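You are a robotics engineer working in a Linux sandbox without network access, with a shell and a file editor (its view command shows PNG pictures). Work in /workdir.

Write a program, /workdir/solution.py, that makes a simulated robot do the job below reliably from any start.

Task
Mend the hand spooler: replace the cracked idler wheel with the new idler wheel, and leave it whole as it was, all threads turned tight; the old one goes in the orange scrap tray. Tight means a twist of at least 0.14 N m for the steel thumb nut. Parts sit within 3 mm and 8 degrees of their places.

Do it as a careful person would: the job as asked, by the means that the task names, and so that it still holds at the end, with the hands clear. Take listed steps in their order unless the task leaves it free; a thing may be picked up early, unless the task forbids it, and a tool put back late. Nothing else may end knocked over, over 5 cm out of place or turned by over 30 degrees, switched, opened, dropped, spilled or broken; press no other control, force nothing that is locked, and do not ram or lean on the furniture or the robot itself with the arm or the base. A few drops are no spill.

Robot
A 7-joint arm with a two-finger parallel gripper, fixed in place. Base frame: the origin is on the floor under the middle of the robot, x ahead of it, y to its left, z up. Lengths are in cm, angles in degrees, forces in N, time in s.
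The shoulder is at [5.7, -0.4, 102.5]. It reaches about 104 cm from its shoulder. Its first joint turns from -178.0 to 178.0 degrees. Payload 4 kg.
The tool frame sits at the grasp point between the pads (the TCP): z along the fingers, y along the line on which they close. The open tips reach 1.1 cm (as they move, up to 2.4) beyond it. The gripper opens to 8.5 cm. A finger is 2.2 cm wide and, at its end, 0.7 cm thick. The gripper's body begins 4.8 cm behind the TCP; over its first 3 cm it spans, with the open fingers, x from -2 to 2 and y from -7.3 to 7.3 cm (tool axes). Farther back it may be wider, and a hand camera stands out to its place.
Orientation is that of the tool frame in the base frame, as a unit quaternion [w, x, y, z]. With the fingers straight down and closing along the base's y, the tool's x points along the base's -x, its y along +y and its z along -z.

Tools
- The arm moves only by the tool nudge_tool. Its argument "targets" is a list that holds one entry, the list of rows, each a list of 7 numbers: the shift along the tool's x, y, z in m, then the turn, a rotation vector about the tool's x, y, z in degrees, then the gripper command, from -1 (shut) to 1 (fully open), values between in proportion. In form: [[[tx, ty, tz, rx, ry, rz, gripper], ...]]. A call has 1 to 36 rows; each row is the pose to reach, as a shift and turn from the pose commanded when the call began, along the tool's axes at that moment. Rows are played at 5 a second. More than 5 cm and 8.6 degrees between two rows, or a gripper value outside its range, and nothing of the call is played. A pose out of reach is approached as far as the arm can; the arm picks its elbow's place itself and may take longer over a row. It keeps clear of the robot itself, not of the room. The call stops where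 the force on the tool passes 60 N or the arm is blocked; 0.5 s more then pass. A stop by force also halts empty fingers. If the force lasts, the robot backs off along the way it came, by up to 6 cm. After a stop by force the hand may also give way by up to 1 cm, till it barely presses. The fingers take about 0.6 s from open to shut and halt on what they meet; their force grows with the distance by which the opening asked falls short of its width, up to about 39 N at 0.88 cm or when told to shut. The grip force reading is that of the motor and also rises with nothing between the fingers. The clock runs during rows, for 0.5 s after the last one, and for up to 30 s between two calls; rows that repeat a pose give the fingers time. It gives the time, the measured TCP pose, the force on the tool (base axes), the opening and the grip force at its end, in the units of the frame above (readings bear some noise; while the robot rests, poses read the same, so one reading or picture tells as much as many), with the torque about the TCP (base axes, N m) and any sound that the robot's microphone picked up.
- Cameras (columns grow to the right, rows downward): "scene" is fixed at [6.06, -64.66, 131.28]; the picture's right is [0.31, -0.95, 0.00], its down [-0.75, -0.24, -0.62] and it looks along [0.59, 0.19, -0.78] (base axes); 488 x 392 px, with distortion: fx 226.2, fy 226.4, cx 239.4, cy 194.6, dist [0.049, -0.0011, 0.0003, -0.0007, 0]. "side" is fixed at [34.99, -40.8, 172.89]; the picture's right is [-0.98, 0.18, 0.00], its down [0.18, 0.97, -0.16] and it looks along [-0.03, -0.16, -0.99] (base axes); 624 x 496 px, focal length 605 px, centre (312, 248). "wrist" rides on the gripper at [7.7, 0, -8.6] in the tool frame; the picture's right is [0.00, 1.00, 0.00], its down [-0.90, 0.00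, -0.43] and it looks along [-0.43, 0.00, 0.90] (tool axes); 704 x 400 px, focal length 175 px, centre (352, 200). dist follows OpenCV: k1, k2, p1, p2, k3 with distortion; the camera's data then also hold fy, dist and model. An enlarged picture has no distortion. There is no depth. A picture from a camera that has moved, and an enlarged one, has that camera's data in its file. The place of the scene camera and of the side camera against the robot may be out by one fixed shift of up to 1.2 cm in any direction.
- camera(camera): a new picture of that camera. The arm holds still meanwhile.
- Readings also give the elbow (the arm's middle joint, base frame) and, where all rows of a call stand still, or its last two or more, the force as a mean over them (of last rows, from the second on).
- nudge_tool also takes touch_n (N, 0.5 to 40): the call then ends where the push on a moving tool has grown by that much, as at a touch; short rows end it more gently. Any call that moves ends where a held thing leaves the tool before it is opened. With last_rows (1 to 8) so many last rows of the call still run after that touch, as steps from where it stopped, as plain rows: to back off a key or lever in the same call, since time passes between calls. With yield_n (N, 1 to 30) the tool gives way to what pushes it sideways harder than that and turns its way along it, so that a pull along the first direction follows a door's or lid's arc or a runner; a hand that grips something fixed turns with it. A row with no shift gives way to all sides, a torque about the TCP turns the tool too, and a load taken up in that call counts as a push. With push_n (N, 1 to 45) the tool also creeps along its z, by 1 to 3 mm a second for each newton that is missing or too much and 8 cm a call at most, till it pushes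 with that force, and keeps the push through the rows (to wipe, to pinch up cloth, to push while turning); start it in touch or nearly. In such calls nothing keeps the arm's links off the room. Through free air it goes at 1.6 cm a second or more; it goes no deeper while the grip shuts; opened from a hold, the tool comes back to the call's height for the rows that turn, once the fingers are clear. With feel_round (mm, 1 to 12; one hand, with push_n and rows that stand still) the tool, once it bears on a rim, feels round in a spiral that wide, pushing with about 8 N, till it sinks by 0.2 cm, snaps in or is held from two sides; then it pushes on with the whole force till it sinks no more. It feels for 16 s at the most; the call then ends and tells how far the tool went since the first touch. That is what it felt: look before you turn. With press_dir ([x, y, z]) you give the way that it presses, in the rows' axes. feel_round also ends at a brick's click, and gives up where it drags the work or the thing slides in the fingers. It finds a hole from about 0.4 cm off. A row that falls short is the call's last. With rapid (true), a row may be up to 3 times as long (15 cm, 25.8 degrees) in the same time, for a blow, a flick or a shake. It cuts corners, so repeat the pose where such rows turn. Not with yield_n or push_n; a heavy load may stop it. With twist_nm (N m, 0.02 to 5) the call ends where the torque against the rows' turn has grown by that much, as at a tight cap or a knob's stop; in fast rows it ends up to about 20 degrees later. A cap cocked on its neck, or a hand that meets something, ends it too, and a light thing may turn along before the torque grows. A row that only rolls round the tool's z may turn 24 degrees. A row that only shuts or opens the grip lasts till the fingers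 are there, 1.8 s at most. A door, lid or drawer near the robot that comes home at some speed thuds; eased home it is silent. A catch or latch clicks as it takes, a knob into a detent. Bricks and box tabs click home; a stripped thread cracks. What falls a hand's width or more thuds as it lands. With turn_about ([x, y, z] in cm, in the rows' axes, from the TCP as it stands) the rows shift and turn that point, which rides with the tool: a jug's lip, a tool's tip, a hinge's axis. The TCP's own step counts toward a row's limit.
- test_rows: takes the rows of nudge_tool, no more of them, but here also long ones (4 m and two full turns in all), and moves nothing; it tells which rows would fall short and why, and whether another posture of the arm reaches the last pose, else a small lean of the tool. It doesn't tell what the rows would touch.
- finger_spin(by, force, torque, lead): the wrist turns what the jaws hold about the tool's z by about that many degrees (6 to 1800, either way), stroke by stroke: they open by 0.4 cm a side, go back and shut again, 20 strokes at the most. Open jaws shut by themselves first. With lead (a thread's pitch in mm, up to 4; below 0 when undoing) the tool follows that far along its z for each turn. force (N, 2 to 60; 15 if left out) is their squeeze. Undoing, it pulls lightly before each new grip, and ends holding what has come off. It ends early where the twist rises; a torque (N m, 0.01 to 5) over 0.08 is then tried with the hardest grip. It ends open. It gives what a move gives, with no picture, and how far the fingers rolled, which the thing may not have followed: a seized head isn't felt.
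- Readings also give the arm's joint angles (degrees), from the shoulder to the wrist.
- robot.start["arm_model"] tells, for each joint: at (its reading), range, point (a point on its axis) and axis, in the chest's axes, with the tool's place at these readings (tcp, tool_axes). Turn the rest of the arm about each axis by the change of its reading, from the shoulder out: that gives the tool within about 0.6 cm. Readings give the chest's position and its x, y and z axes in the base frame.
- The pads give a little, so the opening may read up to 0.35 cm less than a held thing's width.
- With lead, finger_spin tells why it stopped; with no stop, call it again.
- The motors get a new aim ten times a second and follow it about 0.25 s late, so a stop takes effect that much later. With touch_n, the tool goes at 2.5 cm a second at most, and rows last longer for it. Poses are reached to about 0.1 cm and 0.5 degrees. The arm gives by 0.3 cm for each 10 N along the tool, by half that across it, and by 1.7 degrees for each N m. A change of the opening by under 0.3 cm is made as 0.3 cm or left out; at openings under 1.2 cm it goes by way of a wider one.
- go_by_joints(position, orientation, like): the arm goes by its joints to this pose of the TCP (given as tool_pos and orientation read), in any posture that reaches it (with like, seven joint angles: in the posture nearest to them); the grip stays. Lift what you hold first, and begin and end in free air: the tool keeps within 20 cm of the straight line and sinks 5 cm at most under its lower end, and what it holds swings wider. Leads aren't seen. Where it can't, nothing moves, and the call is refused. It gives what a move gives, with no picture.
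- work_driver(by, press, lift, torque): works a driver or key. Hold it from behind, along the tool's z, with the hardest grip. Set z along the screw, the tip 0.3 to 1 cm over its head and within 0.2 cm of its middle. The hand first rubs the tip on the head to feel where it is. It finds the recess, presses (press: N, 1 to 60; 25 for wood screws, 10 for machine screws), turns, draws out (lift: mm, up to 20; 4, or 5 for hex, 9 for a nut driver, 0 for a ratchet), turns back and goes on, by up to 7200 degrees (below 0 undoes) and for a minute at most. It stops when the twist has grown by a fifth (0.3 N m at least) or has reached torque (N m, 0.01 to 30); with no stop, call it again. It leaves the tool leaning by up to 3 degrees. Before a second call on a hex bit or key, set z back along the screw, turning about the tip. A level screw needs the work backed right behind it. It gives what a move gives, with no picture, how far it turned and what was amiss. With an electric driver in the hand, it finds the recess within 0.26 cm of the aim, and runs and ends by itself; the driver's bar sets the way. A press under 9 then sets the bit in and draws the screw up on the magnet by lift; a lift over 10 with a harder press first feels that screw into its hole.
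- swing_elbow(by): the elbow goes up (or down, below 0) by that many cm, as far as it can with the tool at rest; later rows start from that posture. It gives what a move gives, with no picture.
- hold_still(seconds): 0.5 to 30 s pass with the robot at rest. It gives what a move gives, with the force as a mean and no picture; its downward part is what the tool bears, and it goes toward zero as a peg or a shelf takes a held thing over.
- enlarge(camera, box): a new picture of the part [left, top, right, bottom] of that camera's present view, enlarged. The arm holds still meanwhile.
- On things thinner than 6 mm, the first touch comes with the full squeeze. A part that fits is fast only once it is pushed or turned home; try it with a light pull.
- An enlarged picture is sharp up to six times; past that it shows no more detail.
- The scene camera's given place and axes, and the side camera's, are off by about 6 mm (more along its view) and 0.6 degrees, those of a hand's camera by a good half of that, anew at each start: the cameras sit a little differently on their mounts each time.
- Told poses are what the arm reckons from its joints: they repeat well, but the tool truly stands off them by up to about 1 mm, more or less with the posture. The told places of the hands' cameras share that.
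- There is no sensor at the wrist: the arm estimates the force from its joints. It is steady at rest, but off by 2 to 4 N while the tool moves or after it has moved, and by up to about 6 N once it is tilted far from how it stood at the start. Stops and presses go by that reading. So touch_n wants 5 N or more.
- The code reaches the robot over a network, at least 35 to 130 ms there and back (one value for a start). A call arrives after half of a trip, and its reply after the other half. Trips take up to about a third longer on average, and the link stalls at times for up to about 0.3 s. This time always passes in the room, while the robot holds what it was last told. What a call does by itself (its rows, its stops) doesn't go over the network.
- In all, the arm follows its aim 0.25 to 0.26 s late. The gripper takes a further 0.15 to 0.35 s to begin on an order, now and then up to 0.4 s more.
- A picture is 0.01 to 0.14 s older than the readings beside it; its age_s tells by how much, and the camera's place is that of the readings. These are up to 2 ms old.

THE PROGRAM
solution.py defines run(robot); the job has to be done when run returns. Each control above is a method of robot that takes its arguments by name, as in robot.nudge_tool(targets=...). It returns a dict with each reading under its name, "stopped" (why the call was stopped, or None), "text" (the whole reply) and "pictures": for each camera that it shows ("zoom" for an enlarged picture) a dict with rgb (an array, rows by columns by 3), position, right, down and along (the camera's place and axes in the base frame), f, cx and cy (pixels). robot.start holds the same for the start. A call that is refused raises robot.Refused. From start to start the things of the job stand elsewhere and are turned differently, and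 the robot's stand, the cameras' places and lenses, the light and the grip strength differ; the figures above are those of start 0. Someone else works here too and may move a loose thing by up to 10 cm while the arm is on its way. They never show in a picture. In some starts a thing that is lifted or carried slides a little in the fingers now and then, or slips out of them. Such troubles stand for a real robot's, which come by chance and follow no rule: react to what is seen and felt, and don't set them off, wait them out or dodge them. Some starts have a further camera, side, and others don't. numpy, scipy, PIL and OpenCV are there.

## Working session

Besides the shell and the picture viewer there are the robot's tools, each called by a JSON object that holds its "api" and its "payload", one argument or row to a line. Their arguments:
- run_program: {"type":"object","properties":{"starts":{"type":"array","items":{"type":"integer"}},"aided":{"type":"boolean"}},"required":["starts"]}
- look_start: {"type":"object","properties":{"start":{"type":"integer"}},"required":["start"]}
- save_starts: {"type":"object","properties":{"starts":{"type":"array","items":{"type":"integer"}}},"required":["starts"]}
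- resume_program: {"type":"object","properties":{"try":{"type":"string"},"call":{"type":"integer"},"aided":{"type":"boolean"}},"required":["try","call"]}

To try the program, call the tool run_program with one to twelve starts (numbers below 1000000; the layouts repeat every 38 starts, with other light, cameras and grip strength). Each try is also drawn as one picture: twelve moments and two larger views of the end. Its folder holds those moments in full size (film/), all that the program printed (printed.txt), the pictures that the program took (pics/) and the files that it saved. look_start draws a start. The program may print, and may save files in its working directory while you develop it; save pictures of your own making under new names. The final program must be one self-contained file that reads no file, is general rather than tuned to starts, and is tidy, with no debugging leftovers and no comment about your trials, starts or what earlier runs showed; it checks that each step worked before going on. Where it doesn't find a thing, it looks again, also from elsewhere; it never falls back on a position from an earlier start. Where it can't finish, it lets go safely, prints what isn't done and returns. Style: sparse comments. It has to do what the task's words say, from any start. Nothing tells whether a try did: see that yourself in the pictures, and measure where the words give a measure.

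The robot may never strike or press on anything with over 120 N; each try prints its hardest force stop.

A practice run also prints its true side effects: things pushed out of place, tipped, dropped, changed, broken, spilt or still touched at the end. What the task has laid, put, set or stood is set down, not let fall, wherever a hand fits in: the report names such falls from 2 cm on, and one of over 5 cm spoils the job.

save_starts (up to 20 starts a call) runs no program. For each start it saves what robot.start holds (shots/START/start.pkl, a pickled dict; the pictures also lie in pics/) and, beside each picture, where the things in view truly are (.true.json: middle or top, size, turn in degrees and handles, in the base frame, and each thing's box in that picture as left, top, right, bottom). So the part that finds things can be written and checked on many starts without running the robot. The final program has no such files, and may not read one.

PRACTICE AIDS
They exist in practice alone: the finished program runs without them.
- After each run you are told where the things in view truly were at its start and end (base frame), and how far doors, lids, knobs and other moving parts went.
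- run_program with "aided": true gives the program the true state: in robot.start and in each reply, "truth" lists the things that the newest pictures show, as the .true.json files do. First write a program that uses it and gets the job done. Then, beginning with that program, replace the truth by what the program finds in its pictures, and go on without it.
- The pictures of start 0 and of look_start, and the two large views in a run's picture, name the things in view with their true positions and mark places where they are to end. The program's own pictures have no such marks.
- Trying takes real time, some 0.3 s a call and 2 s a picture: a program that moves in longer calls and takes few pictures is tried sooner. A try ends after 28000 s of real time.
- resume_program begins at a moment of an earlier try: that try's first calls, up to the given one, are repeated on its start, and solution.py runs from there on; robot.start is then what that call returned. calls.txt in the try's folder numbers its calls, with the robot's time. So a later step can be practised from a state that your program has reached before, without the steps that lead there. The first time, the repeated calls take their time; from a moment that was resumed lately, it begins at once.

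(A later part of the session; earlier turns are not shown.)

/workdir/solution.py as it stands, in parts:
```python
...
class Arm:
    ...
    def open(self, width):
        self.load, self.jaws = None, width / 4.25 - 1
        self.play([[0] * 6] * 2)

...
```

View /workdir/runs/027_start110/film.png

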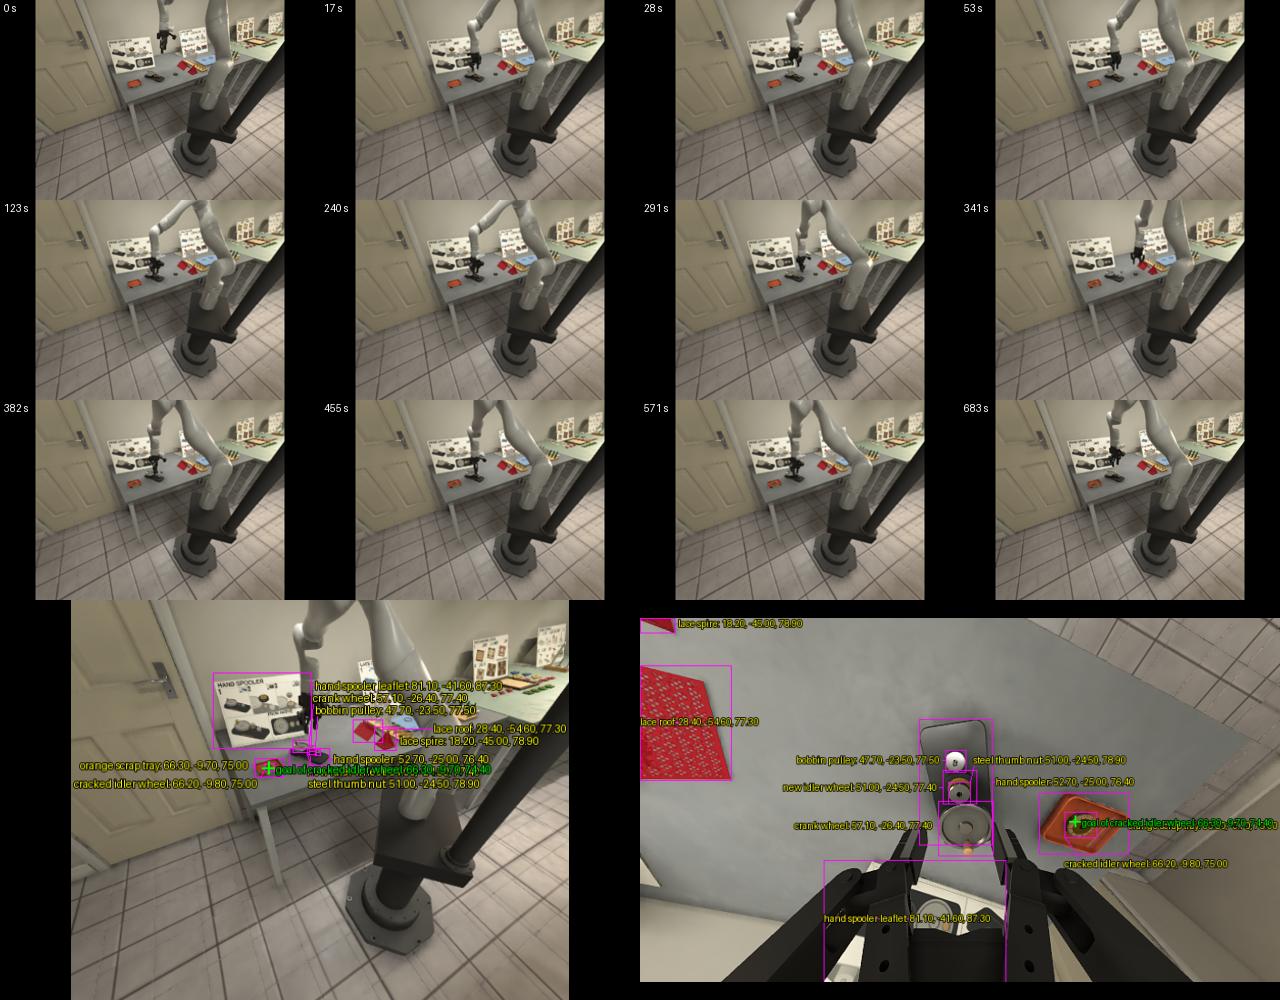

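{"api": "run_program", "payload": {
  "starts": [112,113,114,115,116,117,118,119,120,121,122,123]
}}

```text
start 112: the program ran to its end; ended at 632 s after 185 calls; force stops 0; side effects: none; picture: runs/028_start112/film.png
truly, at the start (base frame, cm): hand spooler middle [21.2, -63.0, 76.4], turned -166.0 degrees; new idler wheel middle [-1.2, -58.0, 74.6], turned -18.0 degrees; steel thumb nut middle [19.5, -63.4, 78.9], turned -166.0 degrees; cracked idler wheel middle [19.5, -63.4, 77.4], turned -166.0 degrees; tray top [15.0, -44.7, 74.4], turned -133.0 degrees; lace spire middle [-24.0, -44.7, 78.9], turned 180.0 degrees; orange scrap tray middle [15.0, -44.7, 75.0], turned -133.0 degrees; lace roof middle [-23.5, -58.7, 77.3], turned -90.0 degrees; lace fence middle [-36.0, -41.9, 76.8], turned -180.0 degrees; lace fence middle [-36.0, -45.7, 76.8], turned -180.0 degrees; tall lace wall middle [-36.0, -57.2, 81.1], turned -180.0 degrees; lace fence middle [-36.0, -49.5, 76.8], turned -180.0 degrees
truly, at the end (base frame, cm): hand spooler middle [21.2, -62.9, 76.4], turned -166.0 degrees; new idler wheel middle [19.5, -63.3, 77.4], turned 166.0 degrees; steel thumb nut middle [19.5, -63.4, 78.9], turned 22.0 degrees; cracked idler wheel middle [15.0, -44.8, 75.0], turned -43.0 degrees; tray top [15.0, -44.7, 74.4], turned -133.0 degrees; bobbin pulley middle [16.1, -64.2, 77.5], turned to 0.0 degrees (shut 0.0, open 360.0); crank wheel middle [25.7, -61.8, 77.4], turned to 0.0 degrees (shut 0.0, open 360.0); orange scrap tray middle [15.0, -44.7, 75.0], turned -133.0 degrees; hand spooler leaflet middle [23.9, -87.1, 87.3], turned -169.0 degrees
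truly, parts that move: crank wheel turns from 0 (shut) to 360 (open) degrees: 0 at the start, 0 to 0 on the way, 0 at the end; bobbin pulley turns from 0 (shut) to 360 (open) degrees: 0 at the start, 0 to 0 on the way, 0 at the end
The spooler is mended.

start 113: the program ran to its end; ended at 663 s after 187 calls; force stops 0; side effects: none; picture: runs/028_start113/film.png
truly, at the start (base frame, cm): hand spooler middle [62.4, -38.9, 76.4], turned -114.0 degrees; new idler wheel middle [40.6, -48.6, 74.6], turned -124.0 degrees; steel thumb nut middle [61.7, -40.5, 78.9], turned -114.0 degrees; cracked idler wheel middle [61.7, -40.5, 77.4], turned -114.0 degrees; tray top [76.9, -20.3, 74.4], turned -135.0 degrees; crank wheel middle [64.3, -34.7, 77.4], turned to 0.0 degrees (shut 0.0, open 360.0); orange scrap tray middle [76.9, -20.3, 75.0], turned -135.0 degrees; bobbin pulley middle [60.2, -43.7, 77.5], turned to 0.0 degrees (shut 0.0, open 360.0)
truly, at the end (base frame, cm): hand spooler middle [62.4, -38.9, 76.4], turned -114.0 degrees; new idler wheel middle [61.7, -40.5, 77.4], turned 152.0 degrees; steel thumb nut middle [61.7, -40.5, 78.9], turned 24.0 degrees; cracked idler wheel middle [77.0, -20.4, 75.0], turned -30.0 degrees; tray top [76.9, -20.3, 74.4], turned -135.0 degrees; bobbin pulley middle [60.3, -43.7, 77.5], turned to -0.0 degrees (shut 0.0, open 360.0); crank wheel middle [64.3, -34.7, 77.4], turned to -0.0 degrees (shut 0.0, open 360.0); hand spooler leaflet middle [79.0, -59.0, 87.3], turned -118.0 degrees; orange scrap tray middle [76.9, -20.3, 75.0], turned -135.0 degrees; lace roof middle [39.0, -65.2, 77.3], turned -45.0 degrees; lace spire middle [28.8, -55.7, 78.9], turned -135.0 degrees
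truly, parts that move: crank wheel turns from 0 (shut) to 360 (open) degrees: 0 at the start, 0 to 0 on the way, -0 at the end; bobbin pulley turns from 0 (shut) to 360 (open) degrees: 0 at the start, 0 to 0 on the way, -0 at the end
The spooler is mended.

start 114: the program ran to its end; ended at 684 s after 190 calls; force stops 0; side effects: none; picture: runs/028_start114/film.png
truly, at the start (base frame, cm): hand spooler middle [28.4, -61.9, 76.4], turned -120.0 degrees; new idler wheel middle [11.8, -49.4, 74.6], turned -13.0 degrees; steel thumb nut middle [27.5, -63.4, 78.9], turned -120.0 degrees; cracked idler wheel middle [27.5, -63.4, 77.4], turned -120.0 degrees; tray top [50.0, -58.7, 74.4], turned 180.0 degrees
truly, at the end (base frame, cm): hand spooler middle [28.4, -61.9, 76.4], turned -120.0 degrees; new idler wheel middle [27.6, -63.4, 77.4], turned -111.0 degrees; steel thumb nut middle [27.5, -63.5, 78.9], turned 46.0 degrees; cracked idler wheel middle [50.0, -58.8, 75.0], turned -75.0 degrees; tray top [50.0, -58.7, 74.4], turned 180.0 degrees; bobbin pulley middle [25.8, -66.5, 77.5], turned to 0.0 degrees (shut 0.0, open 360.0); crank wheel middle [30.7, -57.9, 77.4], turned to -0.0 degrees (shut 0.0, open 360.0); orange scrap tray middle [50.0, -58.7, 75.0], turned 180.0 degrees; hand spooler leaflet middle [36.1, -91.1, 87.3], turned 166.0 degrees; lace roof middle [-8.5, -63.7, 77.3], turned -90.0 degrees; lace spire middle [-9.0, -49.7, 78.9], turned 180.0 degrees
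truly, parts that move: crank wheel turns from 0 (shut) to 360 (open) degrees: 0 at the start, 0 to 0 on the way, -0 at the end; bobbin pulley turns from 0 (shut) to 360 (open) degrees: 0 at the start, 0 to 0 on the way, 0 at the end
The spooler is mended.

start 115: the program ran to its end; ended at 685 s after 220 calls; force stops 0; side effects: none; picture: runs/028_start115/film.png
truly, at the start (base frame, cm): hand spooler middle [11.2, -57.1, 76.4], turned -152.0 degrees; new idler wheel middle [12.3, -72.2, 74.6], turned 48.0 degrees; steel thumb nut middle [9.6, -58.0, 78.9], turned -152.0 degrees; cracked idler wheel middle [9.6, -58.0, 77.4], turned -152.0 degrees; tray top [30.0, -63.7, 74.4], turned -180.0 degrees; crank wheel middle [15.3, -55.0, 77.4], turned to 0.0 degrees (shut 0.0, open 360.0); bobbin pulley middle [6.5, -59.6, 77.5], turned to 0.0 degrees (shut 0.0, open 360.0); orange scrap tray middle [30.0, -63.7, 75.0], turned -180.0 degrees
truly, at the end (base frame, cm): hand spooler middle [11.1, -57.1, 76.4], turned -152.0 degrees; new idler wheel middle [9.6, -57.9, 77.4], turned -6.0 degrees; steel thumb nut middle [9.6, -58.0, 78.9], turned -145.0 degrees; cracked idler wheel middle [30.0, -63.7, 75.0], turned -83.0 degrees; tray top [30.0, -63.6, 74.4], turned -180.0 degrees; bobbin pulley middle [6.5, -59.6, 77.5], turned to 0.0 degrees (shut 0.0, open 360.0); crank wheel middle [15.2, -55.0, 77.4], turned to -0.0 degrees (shut 0.0, open 360.0); orange scrap tray middle [30.0, -63.6, 75.0], turned -180.0 degrees; hand spooler leaflet middle [7.2, -89.3, 87.3], turned -175.0 degrees; lace spire middle [-29.0, -54.7, 78.9], turned -180.0 degrees; lace roof middle [-28.5, -68.7, 77.3], turned -90.0 degrees
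truly, parts that move: crank wheel turns from 0 (shut) to 360 (open) degrees: 0 at the start, 0 to 0 on the way, -0 at the end; bobbin pulley turns from 0 (shut) to 360 (open) degrees: 0 at the start, 0 to 0 on the way, 0 at the end
The spooler is mended.

start 116: the program ran to its end; ended at 661 s after 195 calls; force stops 0; side effects: none; picture: runs/028_start116/film.png
truly, at the start (base frame, cm): hand spooler middle [50.4, -29.4, 76.4], turned -152.0 degrees; new idler wheel middle [41.6, -46.9, 74.6], turned -128.0 degrees; steel thumb nut middle [48.8, -30.2, 78.9], turned -152.0 degrees; cracked idler wheel middle [48.8, -30.2, 77.4], turned -152.0 degrees; tray top [62.7, -13.2, 74.4], turned -135.0 degrees; lace spire middle [14.6, -48.6, 78.9], turned -135.0 degrees; lace roof middle [24.9, -58.1, 77.3], turned -45.0 degrees; bobbin pulley middle [45.8, -31.8, 77.5], turned to 0.0 degrees (shut 0.0, open 360.0); tall lace wall middle [15.0, -65.9, 81.1], turned -135.0 degrees; lace fence middle [6.8, -57.8, 76.8], turned -135.0 degrees; lace fence middle [4.2, -55.1, 76.8], turned -135.0 degrees; lace fence middle [9.5, -60.5, 76.8], turned -135.0 degrees; tall lace wall middle [17.7, -68.6, 81.1], turned -135.0 degrees; lace fence middle [12.2, -63.1, 76.8], turned -135.0 degrees; tall lace wall middle [20.4, -71.3, 81.1], turned -135.0 degrees; narrow panel holder middle [13.6, -64.5, 74.9], turned -135.0 degrees
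truly, at the end (base frame, cm): hand spooler middle [50.5, -29.4, 76.4], turned -152.0 degrees; new idler wheel middle [48.8, -30.2, 77.4], turned 179.0 degrees; steel thumb nut middle [48.9, -30.2, 78.9], turned -21.0 degrees; cracked idler wheel middle [62.7, -13.2, 75.0], turned -45.0 degrees; tray top [62.7, -13.2, 74.4], turned -135.0 degrees; bobbin pulley middle [45.8, -31.8, 77.5], turned to 0.0 degrees (shut 0.0, open 360.0); crank wheel middle [54.5, -27.2, 77.4], turned to 0.0 degrees (shut 0.0, open 360.0); orange scrap tray middle [62.7, -13.2, 75.0], turned -135.0 degrees; hand spooler leaflet middle [77.2, -46.1, 87.3], turned -150.0 degrees; lace roof middle [24.9, -58.1, 77.3], turned -45.0 degrees; lace spire middle [14.6, -48.6, 78.9], turned -135.0 degrees
truly, parts that move: bobbin pulley turns from 0 (shut) to 360 (open) degrees: 0 at the start, 0 to 0 on the way, 0 at the end; crank wheel turns from 0 (shut) to 360 (open) degrees: 0 at the start, 0 to 0 on the way, 0 at the end
The spooler is mended.

start 117: the program ran to its end; ended at 651 s after 191 calls; force stops 0; side effects: none; picture: runs/028_start117/film.png
truly, at the start (base frame, cm): hand spooler middle [22.2, -49.9, 76.4], turned 127.0 degrees; new idler wheel middle [2.2, -43.1, 74.6], turned 10.0 degrees; steel thumb nut middle [21.1, -48.4, 78.9], turned 127.0 degrees; cracked idler wheel middle [21.1, -48.4, 77.4], turned 127.0 degrees; tray top [50.0, -53.7, 74.4], turned -180.0 degrees; crank wheel middle [24.9, -53.6, 77.4], turned to 0.0 degrees (shut 0.0, open 360.0); bobbin pulley middle [19.0, -45.6, 77.5], turned to 0.0 degrees (shut 0.0, open 360.0); orange scrap tray middle [50.0, -53.7, 75.0], turned -180.0 degrees; hand spooler leaflet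 middle [22.9, -80.4, 87.3], turned 169.0 degrees
truly, at the end (base frame, cm): hand spooler middle [22.1, -49.8, 76.4], turned 127.0 degrees; new idler wheel middle [21.1, -48.4, 77.4], turned -174.0 degrees; steel thumb nut middle [21.0, -48.4, 78.9], turned -33.0 degrees; cracked idler wheel middle [50.1, -53.8, 75.0], turned -90.0 degrees; tray top [50.0, -53.7, 74.4], turned -180.0 degrees; bobbin pulley middle [19.0, -45.6, 77.5], turned to -0.0 degrees (shut 0.0, open 360.0); crank wheel middle [24.9, -53.5, 77.4], turned to -0.0 degrees (shut 0.0, open 360.0); hand spooler leaflet middle [22.9, -80.4, 87.3], turned 169.0 degrees; lace spire middle [-9.0, -44.7, 78.9], turned -180.0 degrees; orange scrap tray middle [50.0, -53.7, 75.0], turned -180.0 degrees; lace roof middle [-8.5, -58.7, 77.3], turned -90.0 degrees; tall lace wall middle [-21.0, -57.2, 81.1], turned -180.0 degrees; lace fence middle [-21.0, -49.5, 76.8], turned -180.0 degrees; lace fence middle [-21.0, -45.7, 76.8], turned -180.0 degrees; lace fence middle [-21.0, -53.3, 76.8], turned -180.0 degrees; lace fence middle [-21.0, -41.9, 76.8], turned -180.0 degrees
truly, parts that move: crank wheel turns from 0 (shut) to 360 (open) degrees: 0 at the start, 0 to 0 on the way, -0 at the end; bobbin pulley turns from 0 (shut) to 360 (open) degrees: 0 at the start, 0 to 0 on the way, -0 at the end
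The spooler is mended.

start 118: the program ran to its end; ended at 683 s after 212 calls; force stops 0; side effects: none; picture: runs/028_start118/film.png
truly, at the start (base frame, cm): hand spooler middle [21.8, -55.8, 76.4], turned -152.0 degrees; new idler wheel middle [18.3, -71.6, 74.6], turned -55.0 degrees; steel thumb nut middle [20.2, -56.7, 78.9], turned -152.0 degrees; cracked idler wheel middle [20.2, -56.7, 77.4], turned -152.0 degrees; tray top [40.0, -63.7, 74.4], turned -180.0 degrees; lace spire middle [-19.0, -54.7, 78.9], turned -180.0 degrees; bobbin pulley middle [17.1, -58.3, 77.5], turned to 0.0 degrees (shut 0.0, open 360.0); lace roof middle [-18.5, -68.7, 77.3], turned -90.0 degrees; lace fence middle [-31.0, -55.7, 76.8], turned -180.0 degrees; crank wheel middle [25.8, -53.7, 77.4], turned to 0.0 degrees (shut 0.0, open 360.0); lace fence middle [-31.0, -59.5, 76.8], turned -180.0 degrees; tall lace wall middle [-31.0, -67.2, 81.1], turned -180.0 degrees
truly, at the end (base frame, cm): hand spooler middle [21.8, -55.8, 76.4], turned -152.0 degrees; new idler wheel middle [20.2, -56.6, 77.4], turned -147.0 degrees; steel thumb nut middle [20.2, -56.7, 78.9], turned -23.0 degrees; cracked idler wheel middle [40.0, -63.8, 75.0], turned -74.0 degrees; tray top [40.0, -63.7, 74.4], turned -180.0 degrees; bobbin pulley middle [17.1, -58.3, 77.5], turned to -0.0 degrees (shut 0.0, open 360.0); crank wheel middle [25.9, -53.6, 77.4], turned to -0.0 degrees (shut 0.0, open 360.0); orange scrap tray middle [40.0, -63.7, 75.0], turned -180.0 degrees; hand spooler leaflet middle [27.5, -94.0, 87.3], turned 162.0 degrees; lace spire middle [-19.0, -54.7, 78.9], turned -180.0 degrees; lace roof middle [-18.5, -68.7, 77.3], turned -90.0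 degrees
truly, parts that move: bobbin pulley turns from 0 (shut) to 360 (open) degrees: 0 at the start, 0 to 0 on the way, -0 at the end; crank wheel turns from 0 (shut) to 360 (open) degrees: 0 at the start, 0 to 0 on the way, -0 at the end
The spooler is mended.

start 119: the program ran to its end; ended at 662 s after 188 calls; force stops 0; side effects: none; picture: runs/028_start119/film.png
truly, at the start (base frame, cm): hand spooler middle [59.6, -39.8, 76.4], turned -115.0 degrees; new idler wheel middle [30.1, -43.0, 74.6], turned -21.0 degrees; steel thumb nut middle [58.8, -41.5, 78.9], turned -115.0 degrees; cracked idler wheel middle [58.8, -41.5, 77.4], turned -115.0 degrees; tray top [69.8, -20.3, 74.4], turned -135.0 degrees; orange scrap tray middle [69.8, -20.3, 75.0], turned -135.0 degrees
truly, at the end (base frame, cm): hand spooler middle [59.6, -39.8, 76.4], turned -115.0 degrees; new idler wheel middle [58.8, -41.5, 77.4], turned -106.0 degrees; steel thumb nut middle [58.8, -41.4, 78.9], turned 34.0 degrees; cracked idler wheel middle [69.8, -20.4, 75.0], turned -46.0 degrees; tray top [69.8, -20.3, 74.4], turned -135.0 degrees; bobbin pulley middle [57.4, -44.6, 77.5], turned to -0.0 degrees (shut 0.0, open 360.0); crank wheel middle [61.5, -35.6, 77.4], turned to -0.0 degrees (shut 0.0, open 360.0); hand spooler leaflet middle [80.3, -56.9, 87.3], turned -121.0 degrees; orange scrap tray middle [69.8, -20.3, 75.0], turned -135.0 degrees; lace roof middle [31.9, -65.2, 77.3], turned -45.0 degrees; lace spire middle [21.7, -55.7, 78.9], turned -135.0 degrees
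truly, parts that move: crank wheel turns from 0 (shut) to 360 (open) degrees: 0 at the start, 0 to 0 on the way, -0 at the end; bobbin pulley turns from 0 (shut) to 360 (open) degrees: 0 at the start, 0 to 0 on the way, -0 at the end
The spooler is mended.

start 120: the program ran to its end; ended at 684 s after 215 calls; force stops 0; side effects: none; picture: runs/028_start120/film.png
truly, at the start (base frame, cm): hand spooler middle [25.4, -53.1, 76.4], turned -175.0 degrees; new idler wheel middle [4.8, -49.6, 74.6], turned 83.0 degrees; steel thumb nut middle [23.7, -53.2, 78.9], turned -175.0 degrees; cracked idler wheel middle [23.7, -53.2, 77.4], turned -175.0 degrees; tray top [45.0, -53.7, 74.4], turned 180.0 degrees; lace spire middle [-14.0, -44.7, 78.9], turned 180.0 degrees; lace fence middle [-26.0, -41.9, 76.8], turned -180.0 degrees; lace fence middle [-26.0, -45.7, 76.8], turned -180.0 degrees; tall lace wall middle [-26.0, -57.2, 81.1], turned -180.0 degrees; lace fence middle [-26.0, -49.5, 76.8], turned -180.0 degrees; lace roof middle [-13.5, -58.7, 77.3], turned -90.0 degrees; lace fence middle [-26.0, -53.3, 76.8], turned -180.0 degrees; tall lace wall middle [-26.0, -61.0, 81.1], turned -180.0 degrees; narrow panel holder middle [-26.0, -55.2, 74.9], turned 180.0 degrees; tall lace wall middle [-26.0, -64.8, 81.1], turned -180.0 degrees
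truly, at the end (base frame, cm): hand spooler middle [25.1, -53.4, 76.4], turned -175.0 degrees; new idler wheel middle [23.3, -53.5, 77.4], turned 4.0 degrees; steel thumb nut middle [23.3, -53.5, 78.9], turned -54.0 degrees; cracked idler wheel middle [45.1, -53.9, 75.0], turned -90.0 degrees; tray top [45.0, -53.7, 74.4], turned -180.0 degrees; bobbin pulley middle [19.8, -53.8, 77.5], turned to -0.4 degrees (shut 0.0, open 360.0); crank wheel middle [29.7, -53.0, 77.4], turned to -0.0 degrees (shut 0.0, open 360.0); hand spooler leaflet middle [15.9, -76.2, 87.3], turned 166.0 degrees; orange scrap tray middle [45.0, -53.7, 75.0], turned -180.0 degrees; lace roof middle [-13.5, -58.7, 77.3], turned -90.0 degrees; lace spire middle [-14.0, -44.7, 78.9], turned 180.0 degrees
truly, parts that move: bobbin pulley turns from 0 (shut) to 360 (open) degrees: 0 at the start, -0.4 to 0 on the way, -0.4 at the end; crank wheel turns from 0 (shut) to 360 (open) degrees: 0 at the start, 0 to 0 on the way, -0 at the end
The spooler is mended.

start 121: the program ran to its end; ended at 708 s after 223 calls; force stops 0; side effects: none; picture: runs/028_start121/film.png
truly, at the start (base frame, cm): hand spooler middle [17.8, -57.6, 76.4], turned 168.0 degrees; new idler wheel middle [26.5, -75.5, 74.6], turned -91.0 degrees; steel thumb nut middle [16.0, -57.2, 78.9], turned 168.0 degrees; cracked idler wheel middle [16.0, -57.2, 77.4], turned 168.0 degrees; tray top [35.0, -63.7, 74.4], turned 180.0 degrees
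truly, at the end (base frame, cm): hand spooler middle [17.9, -57.6, 76.4], turned 169.0 degrees; new idler wheel middle [16.1, -57.3, 77.4], turned 179.0 degrees; steel thumb nut middle [16.1, -57.3, 78.9], turned -43.0 degrees; cracked idler wheel middle [35.1, -63.8, 75.0], turned -75.0 degrees; tray top [35.0, -63.7, 74.4], turned 180.0 degrees; bobbin pulley middle [12.7, -56.6, 77.5], turned to -0.0 degrees (shut 0.0, open 360.0); crank wheel middle [22.4, -58.5, 77.4], turned to -0.0 degrees (shut 0.0, open 360.0); orange scrap tray middle [35.0, -63.7, 75.0], turned 180.0 degrees; hand spooler leaflet middle [12.2, -92.0, 87.3], turned 180.0 degrees; lace spire middle [-24.0, -54.7, 78.9], turned 180.0 degrees; lace roof middle [-23.5, -68.7, 77.3], turned -90.0 degrees
truly, parts that move: bobbin pulley turns from 0 (shut) to 360 (open) degrees: 0 at the start, 0 to 0 on the way, -0 at the end; crank wheel turns from 0 (shut) to 360 (open) degrees: 0 at the start, 0 to 0 on the way, -0 at the end
The spooler is mended.

start 122: the program ran to its end; ended at 698 s after 215 calls; force stops 0; side effects: none; picture: runs/028_start122/film.png
truly, at the start (base frame, cm): hand spooler middle [63.7, -33.1, 76.4], turned -106.0 degrees; new idler wheel middle [44.8, -51.9, 74.6], turned -5.0 degrees; steel thumb nut middle [63.2, -34.8, 78.9], turned -106.0 degrees; cracked idler wheel middle [63.2, -34.8, 77.4], turned -106.0 degrees; tray top [76.9, -20.3, 74.4], turned -135.0 degrees; lace spire middle [28.8, -55.6, 78.9], turned -135.0 degrees; lace fence middle [18.3, -62.2, 76.8], turned -135.0 degrees; lace fence middle [21.0, -64.8, 76.8], turned -135.0 degrees; lace fence middle [23.7, -67.5, 76.8], turned -135.0 degrees; tall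 lace wall middle [29.2, -73.0, 81.1], turned -135.0 degrees; lace fence middle [26.4, -70.2, 76.8], turned -135.0 degrees; lace roof middle [39.0, -65.2, 77.3], turned -45.0 degrees; narrow panel holder middle [27.7, -71.6, 74.9], turned -135.0 degrees; tall lace wall middle [31.8, -75.7, 81.1], turned -135.0 degrees
truly, at the end (base frame, cm): hand spooler middle [63.7, -33.1, 76.4], turned -106.0 degrees; new idler wheel middle [63.2, -34.8, 77.4], turned 148.0 degrees; steel thumb nut middle [63.2, -34.8, 78.9], turned -63.0 degrees; cracked idler wheel middle [77.1, -20.4, 75.0], turned -30.0 degrees; tray top [76.9, -20.3, 74.4], turned -135.0 degrees; bobbin pulley middle [62.2, -38.1, 77.5], turned to 0.0 degrees (shut 0.0, open 360.0); crank wheel middle [65.0, -28.7, 77.4], turned to -0.0 degrees (shut 0.0, open 360.0); orange scrap tray middle [76.9, -20.3, 75.0], turned -135.0 degrees; hand spooler leaflet middle [90.0, -48.5, 87.3], turned -125.0 degrees; lace roof middle [39.0, -65.2, 77.3], turned -45.0 degrees; lace spire middle [28.8, -55.6, 78.9], turned -135.0 degrees
truly, parts that move: crank wheel turns from 0 (shut) to 360 (open) degrees: 0 at the start, 0 to 0 on the way, -0 at the end; bobbin pulley turns from 0 (shut) to 360 (open) degrees: 0 at the start, 0 to 0 on the way, 0 at the end
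The spooler is mended.

start 123: the program ran to its end; ended at 682 s after 207 calls; force stops 0; side effects: none; picture: runs/028_start123/film.png
truly, at the start (base frame, cm): hand spooler middle [22.9, -50.1, 76.4], turned -156.0 degrees; new idler wheel middle [1.7, -50.8, 74.6], turned 86.0 degrees; steel thumb nut middle [21.3, -50.8, 78.9], turned -156.0 degrees; cracked idler wheel middle [21.3, -50.8, 77.4], turned -156.0 degrees; tray top [25.6, -65.5, 74.4], turned -100.0 degrees; crank wheel middle [27.1, -48.3, 77.4], turned to 0.0 degrees (shut 0.0, open 360.0); bobbin pulley middle [18.1, -52.2, 77.5], turned to 0.0 degrees (shut 0.0, open 360.0)
truly, at the end (base frame, cm): hand spooler middle [22.9, -50.1, 76.4], turned -156.0 degrees; new idler wheel middle [21.3, -50.8, 77.4], turned 10.0 degrees; steel thumb nut middle [21.3, -50.8, 78.9], turned 8.0 degrees; cracked idler wheel middle [25.5, -65.4, 75.0], turned 170.0 degrees; tray top [25.6, -65.5, 74.4], turned -100.0 degrees; bobbin pulley middle [18.1, -52.2, 77.5], turned to -0.0 degrees (shut 0.0, open 360.0); crank wheel middle [27.1, -48.3, 77.4], turned to -0.0 degrees (shut 0.0, open 360.0); orange scrap tray middle [25.6, -65.5, 75.0], turned -100.0 degrees; hand spooler leaflet middle [19.4, -85.6, 87.3], turned 180.0 degrees; lace spire middle [-19.0, -49.7, 78.9], turned 180.0 degrees; lace roof middle [-18.5, -63.7, 77.3], turned -90.0 degrees
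truly, parts that move: crank wheel turns from 0 (shut) to 360 (open) degrees: 0 at the start, 0 to 0 on the way, -0 at the end; bobbin pulley turns from 0 (shut) to 360 (open) degrees: 0 at the start, 0 to 0 on the way, -0 at the end
The spooler is mended.
```

```bash
cd /workdir; md5sum solution.py; ls runs/028_start120; head -3 runs/028_start120/calls.txt; cat > seq.py <<'EOF'
import sys,itertools
for r in sys.argv[1:]:
    L=[l.split() for l in open(f'runs/{r}/calls.txt') if l[0].isdigit()]
    s=''.join({'nudge_tool':'n','enlarge':'z','camera':'C','finger_spin':'S'}.get(l[3],'?') for l in L)
    print(r[-3:],''.join(k+(str(n) if (n:=len(list(g)))>1 else '') for k,g in itertools.groupby(s)))
EOF
mv seq.py sq.py; python3 sq.py 028_start114 027_start110 028_start115 028_start118 028_start120 028_start121 028_start122 028_start123
```

```text
66211b1b09dc1ef014d1e84f6247b277  solution.py
calls.txt
film
film.png
pics
printed.txt
solution.py
1 4.8 s nudge_tool
2 6.6 s nudge_tool
3 6.7 s camera
114 nCz3nCn2znznznznznzn7z2nz2n3znSznSznSznSznSznSznSn4zn4zn2zCnz2n3zn8Cn2zn6zCnz2nzCn3zn4znz2n4zn2z2nz2Cn4zn4zn2z3n4znSznSznSzn3z2nz2n3znzn4z2n4z2n4zn2
110 n2Cz3nCz3n2znznznznznzn7z2nz2n3znSznSznSznSznSznSn4zn4zn2zCnz2n3zn6Cn2zn6zCnz2nzCn3zn2z2nz3nCz2nzCn3zn4zn2z2n5zn2z2nz2Cn3zn6z2nz2Cn3zn4zn2z2n4znSznSznSzn3z2nz2n3znzn4z2n4z2n4z2n4zn2
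115 nCz3nCn2znznznznznzn7z2nz2n3znSznSznSznSznSznSznSn4zn4zn2zCnz2n3zn8Cn2zn6zCnz2nzCn3zn4zn2zn4zn2z2nzCn3zn4znz2n6zn2z2nz2Cn3zn4znz3n4znSznSznSzn3z2nz2n3znzn4z2n4z2n4z2n4zn2
118 nCz3nCn2znznznznznzn7z2nz2n3znSznSznSznSznSznSznSn4zn4zn2zCnz2n3zn8Cn2zn6zCnz2nzCn3zn4zn2zn4zn2z2nzCn3zn4znz2n4zn2z2nz2Cn3zn4znz3n4znSznSznSzn3z2nz2n3znzn4z2n4z2n4zn2
120 n2Cz3nCn2znznznznznzn7z2nz2n3znSznSznSznSznSznSznSn3zn4zn2zCn2z2n3zn8Cn2zn6zCnz2nzCn3zn2z2nz3nCz2nzCn3zn4znz2n5zn2z2nz2Cn3zn4znz2n4zn2SznSznSzn3z2nz2n3znzn4z2n4z2n4z2n4zn2
121 nCz3nCn2znznznznznzn7z2nz2n3znSznSznSznSznSznSznSn4zn4zn2zCnz2n3zn8Cn2zn6zCnz2nzCn3zn4zn2zn4zn2z2nzCn3zn4znz2n4zn2z2nz2Cn3zn4znz2n4znSznSznSzn3z2nz2n3znzn4z2n4z2n4z2n4z2n4zn2
122 n2Cz3nCn2znznznznznzn7z2nz2n3znSznSznSznSznSznSn3zn4zn2zCnz2n3zn8Cn2zn7zCnz2nzCn3zn4zn2z2n4zn2z2nz2Cn3zn2z2nznCz3nz2Cn3zn4zn4z3n4znSznSznSzn3z2nz2n3znzn4z2n4z2n4z2n4zn2
123 nCz3nCn2znznznznznzn7z2nz2n3znSznSznSznSznSznSznSn4zn4zn2zCnz2n3zn6Cn2zn6zCnz2nzCn3zn4znz2n4zn2z2nz2Cn3zn2z2nznCz3nz2Cn4zn4zn2z3n4znSznSznSzn3z2nz2n3znzn4z2n4z2n4zn2
```

```bash
cd /workdir && md5sum solution.py && wc -l solution.py && ls
```

```text
66211b1b09dc1ef014d1e84f6247b277  solution.py
1158 solution.py
build.py
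cal.py
cal2.py
cal3.py
coarse.py
dev
dl.sh
e3.py
ed.py
lg.sh
lib.py
log.txt
m.py
mont.py
mounts.pkl
pics
pr.sh
runs
shots
solution.py
sq.py
start0
t1.py
t2.py
t3.py
t4.py
t5.py
t6.py
t7.py
t8.py
t9.py
tab.py
tab2.py
v
v1.py
zs.py
```

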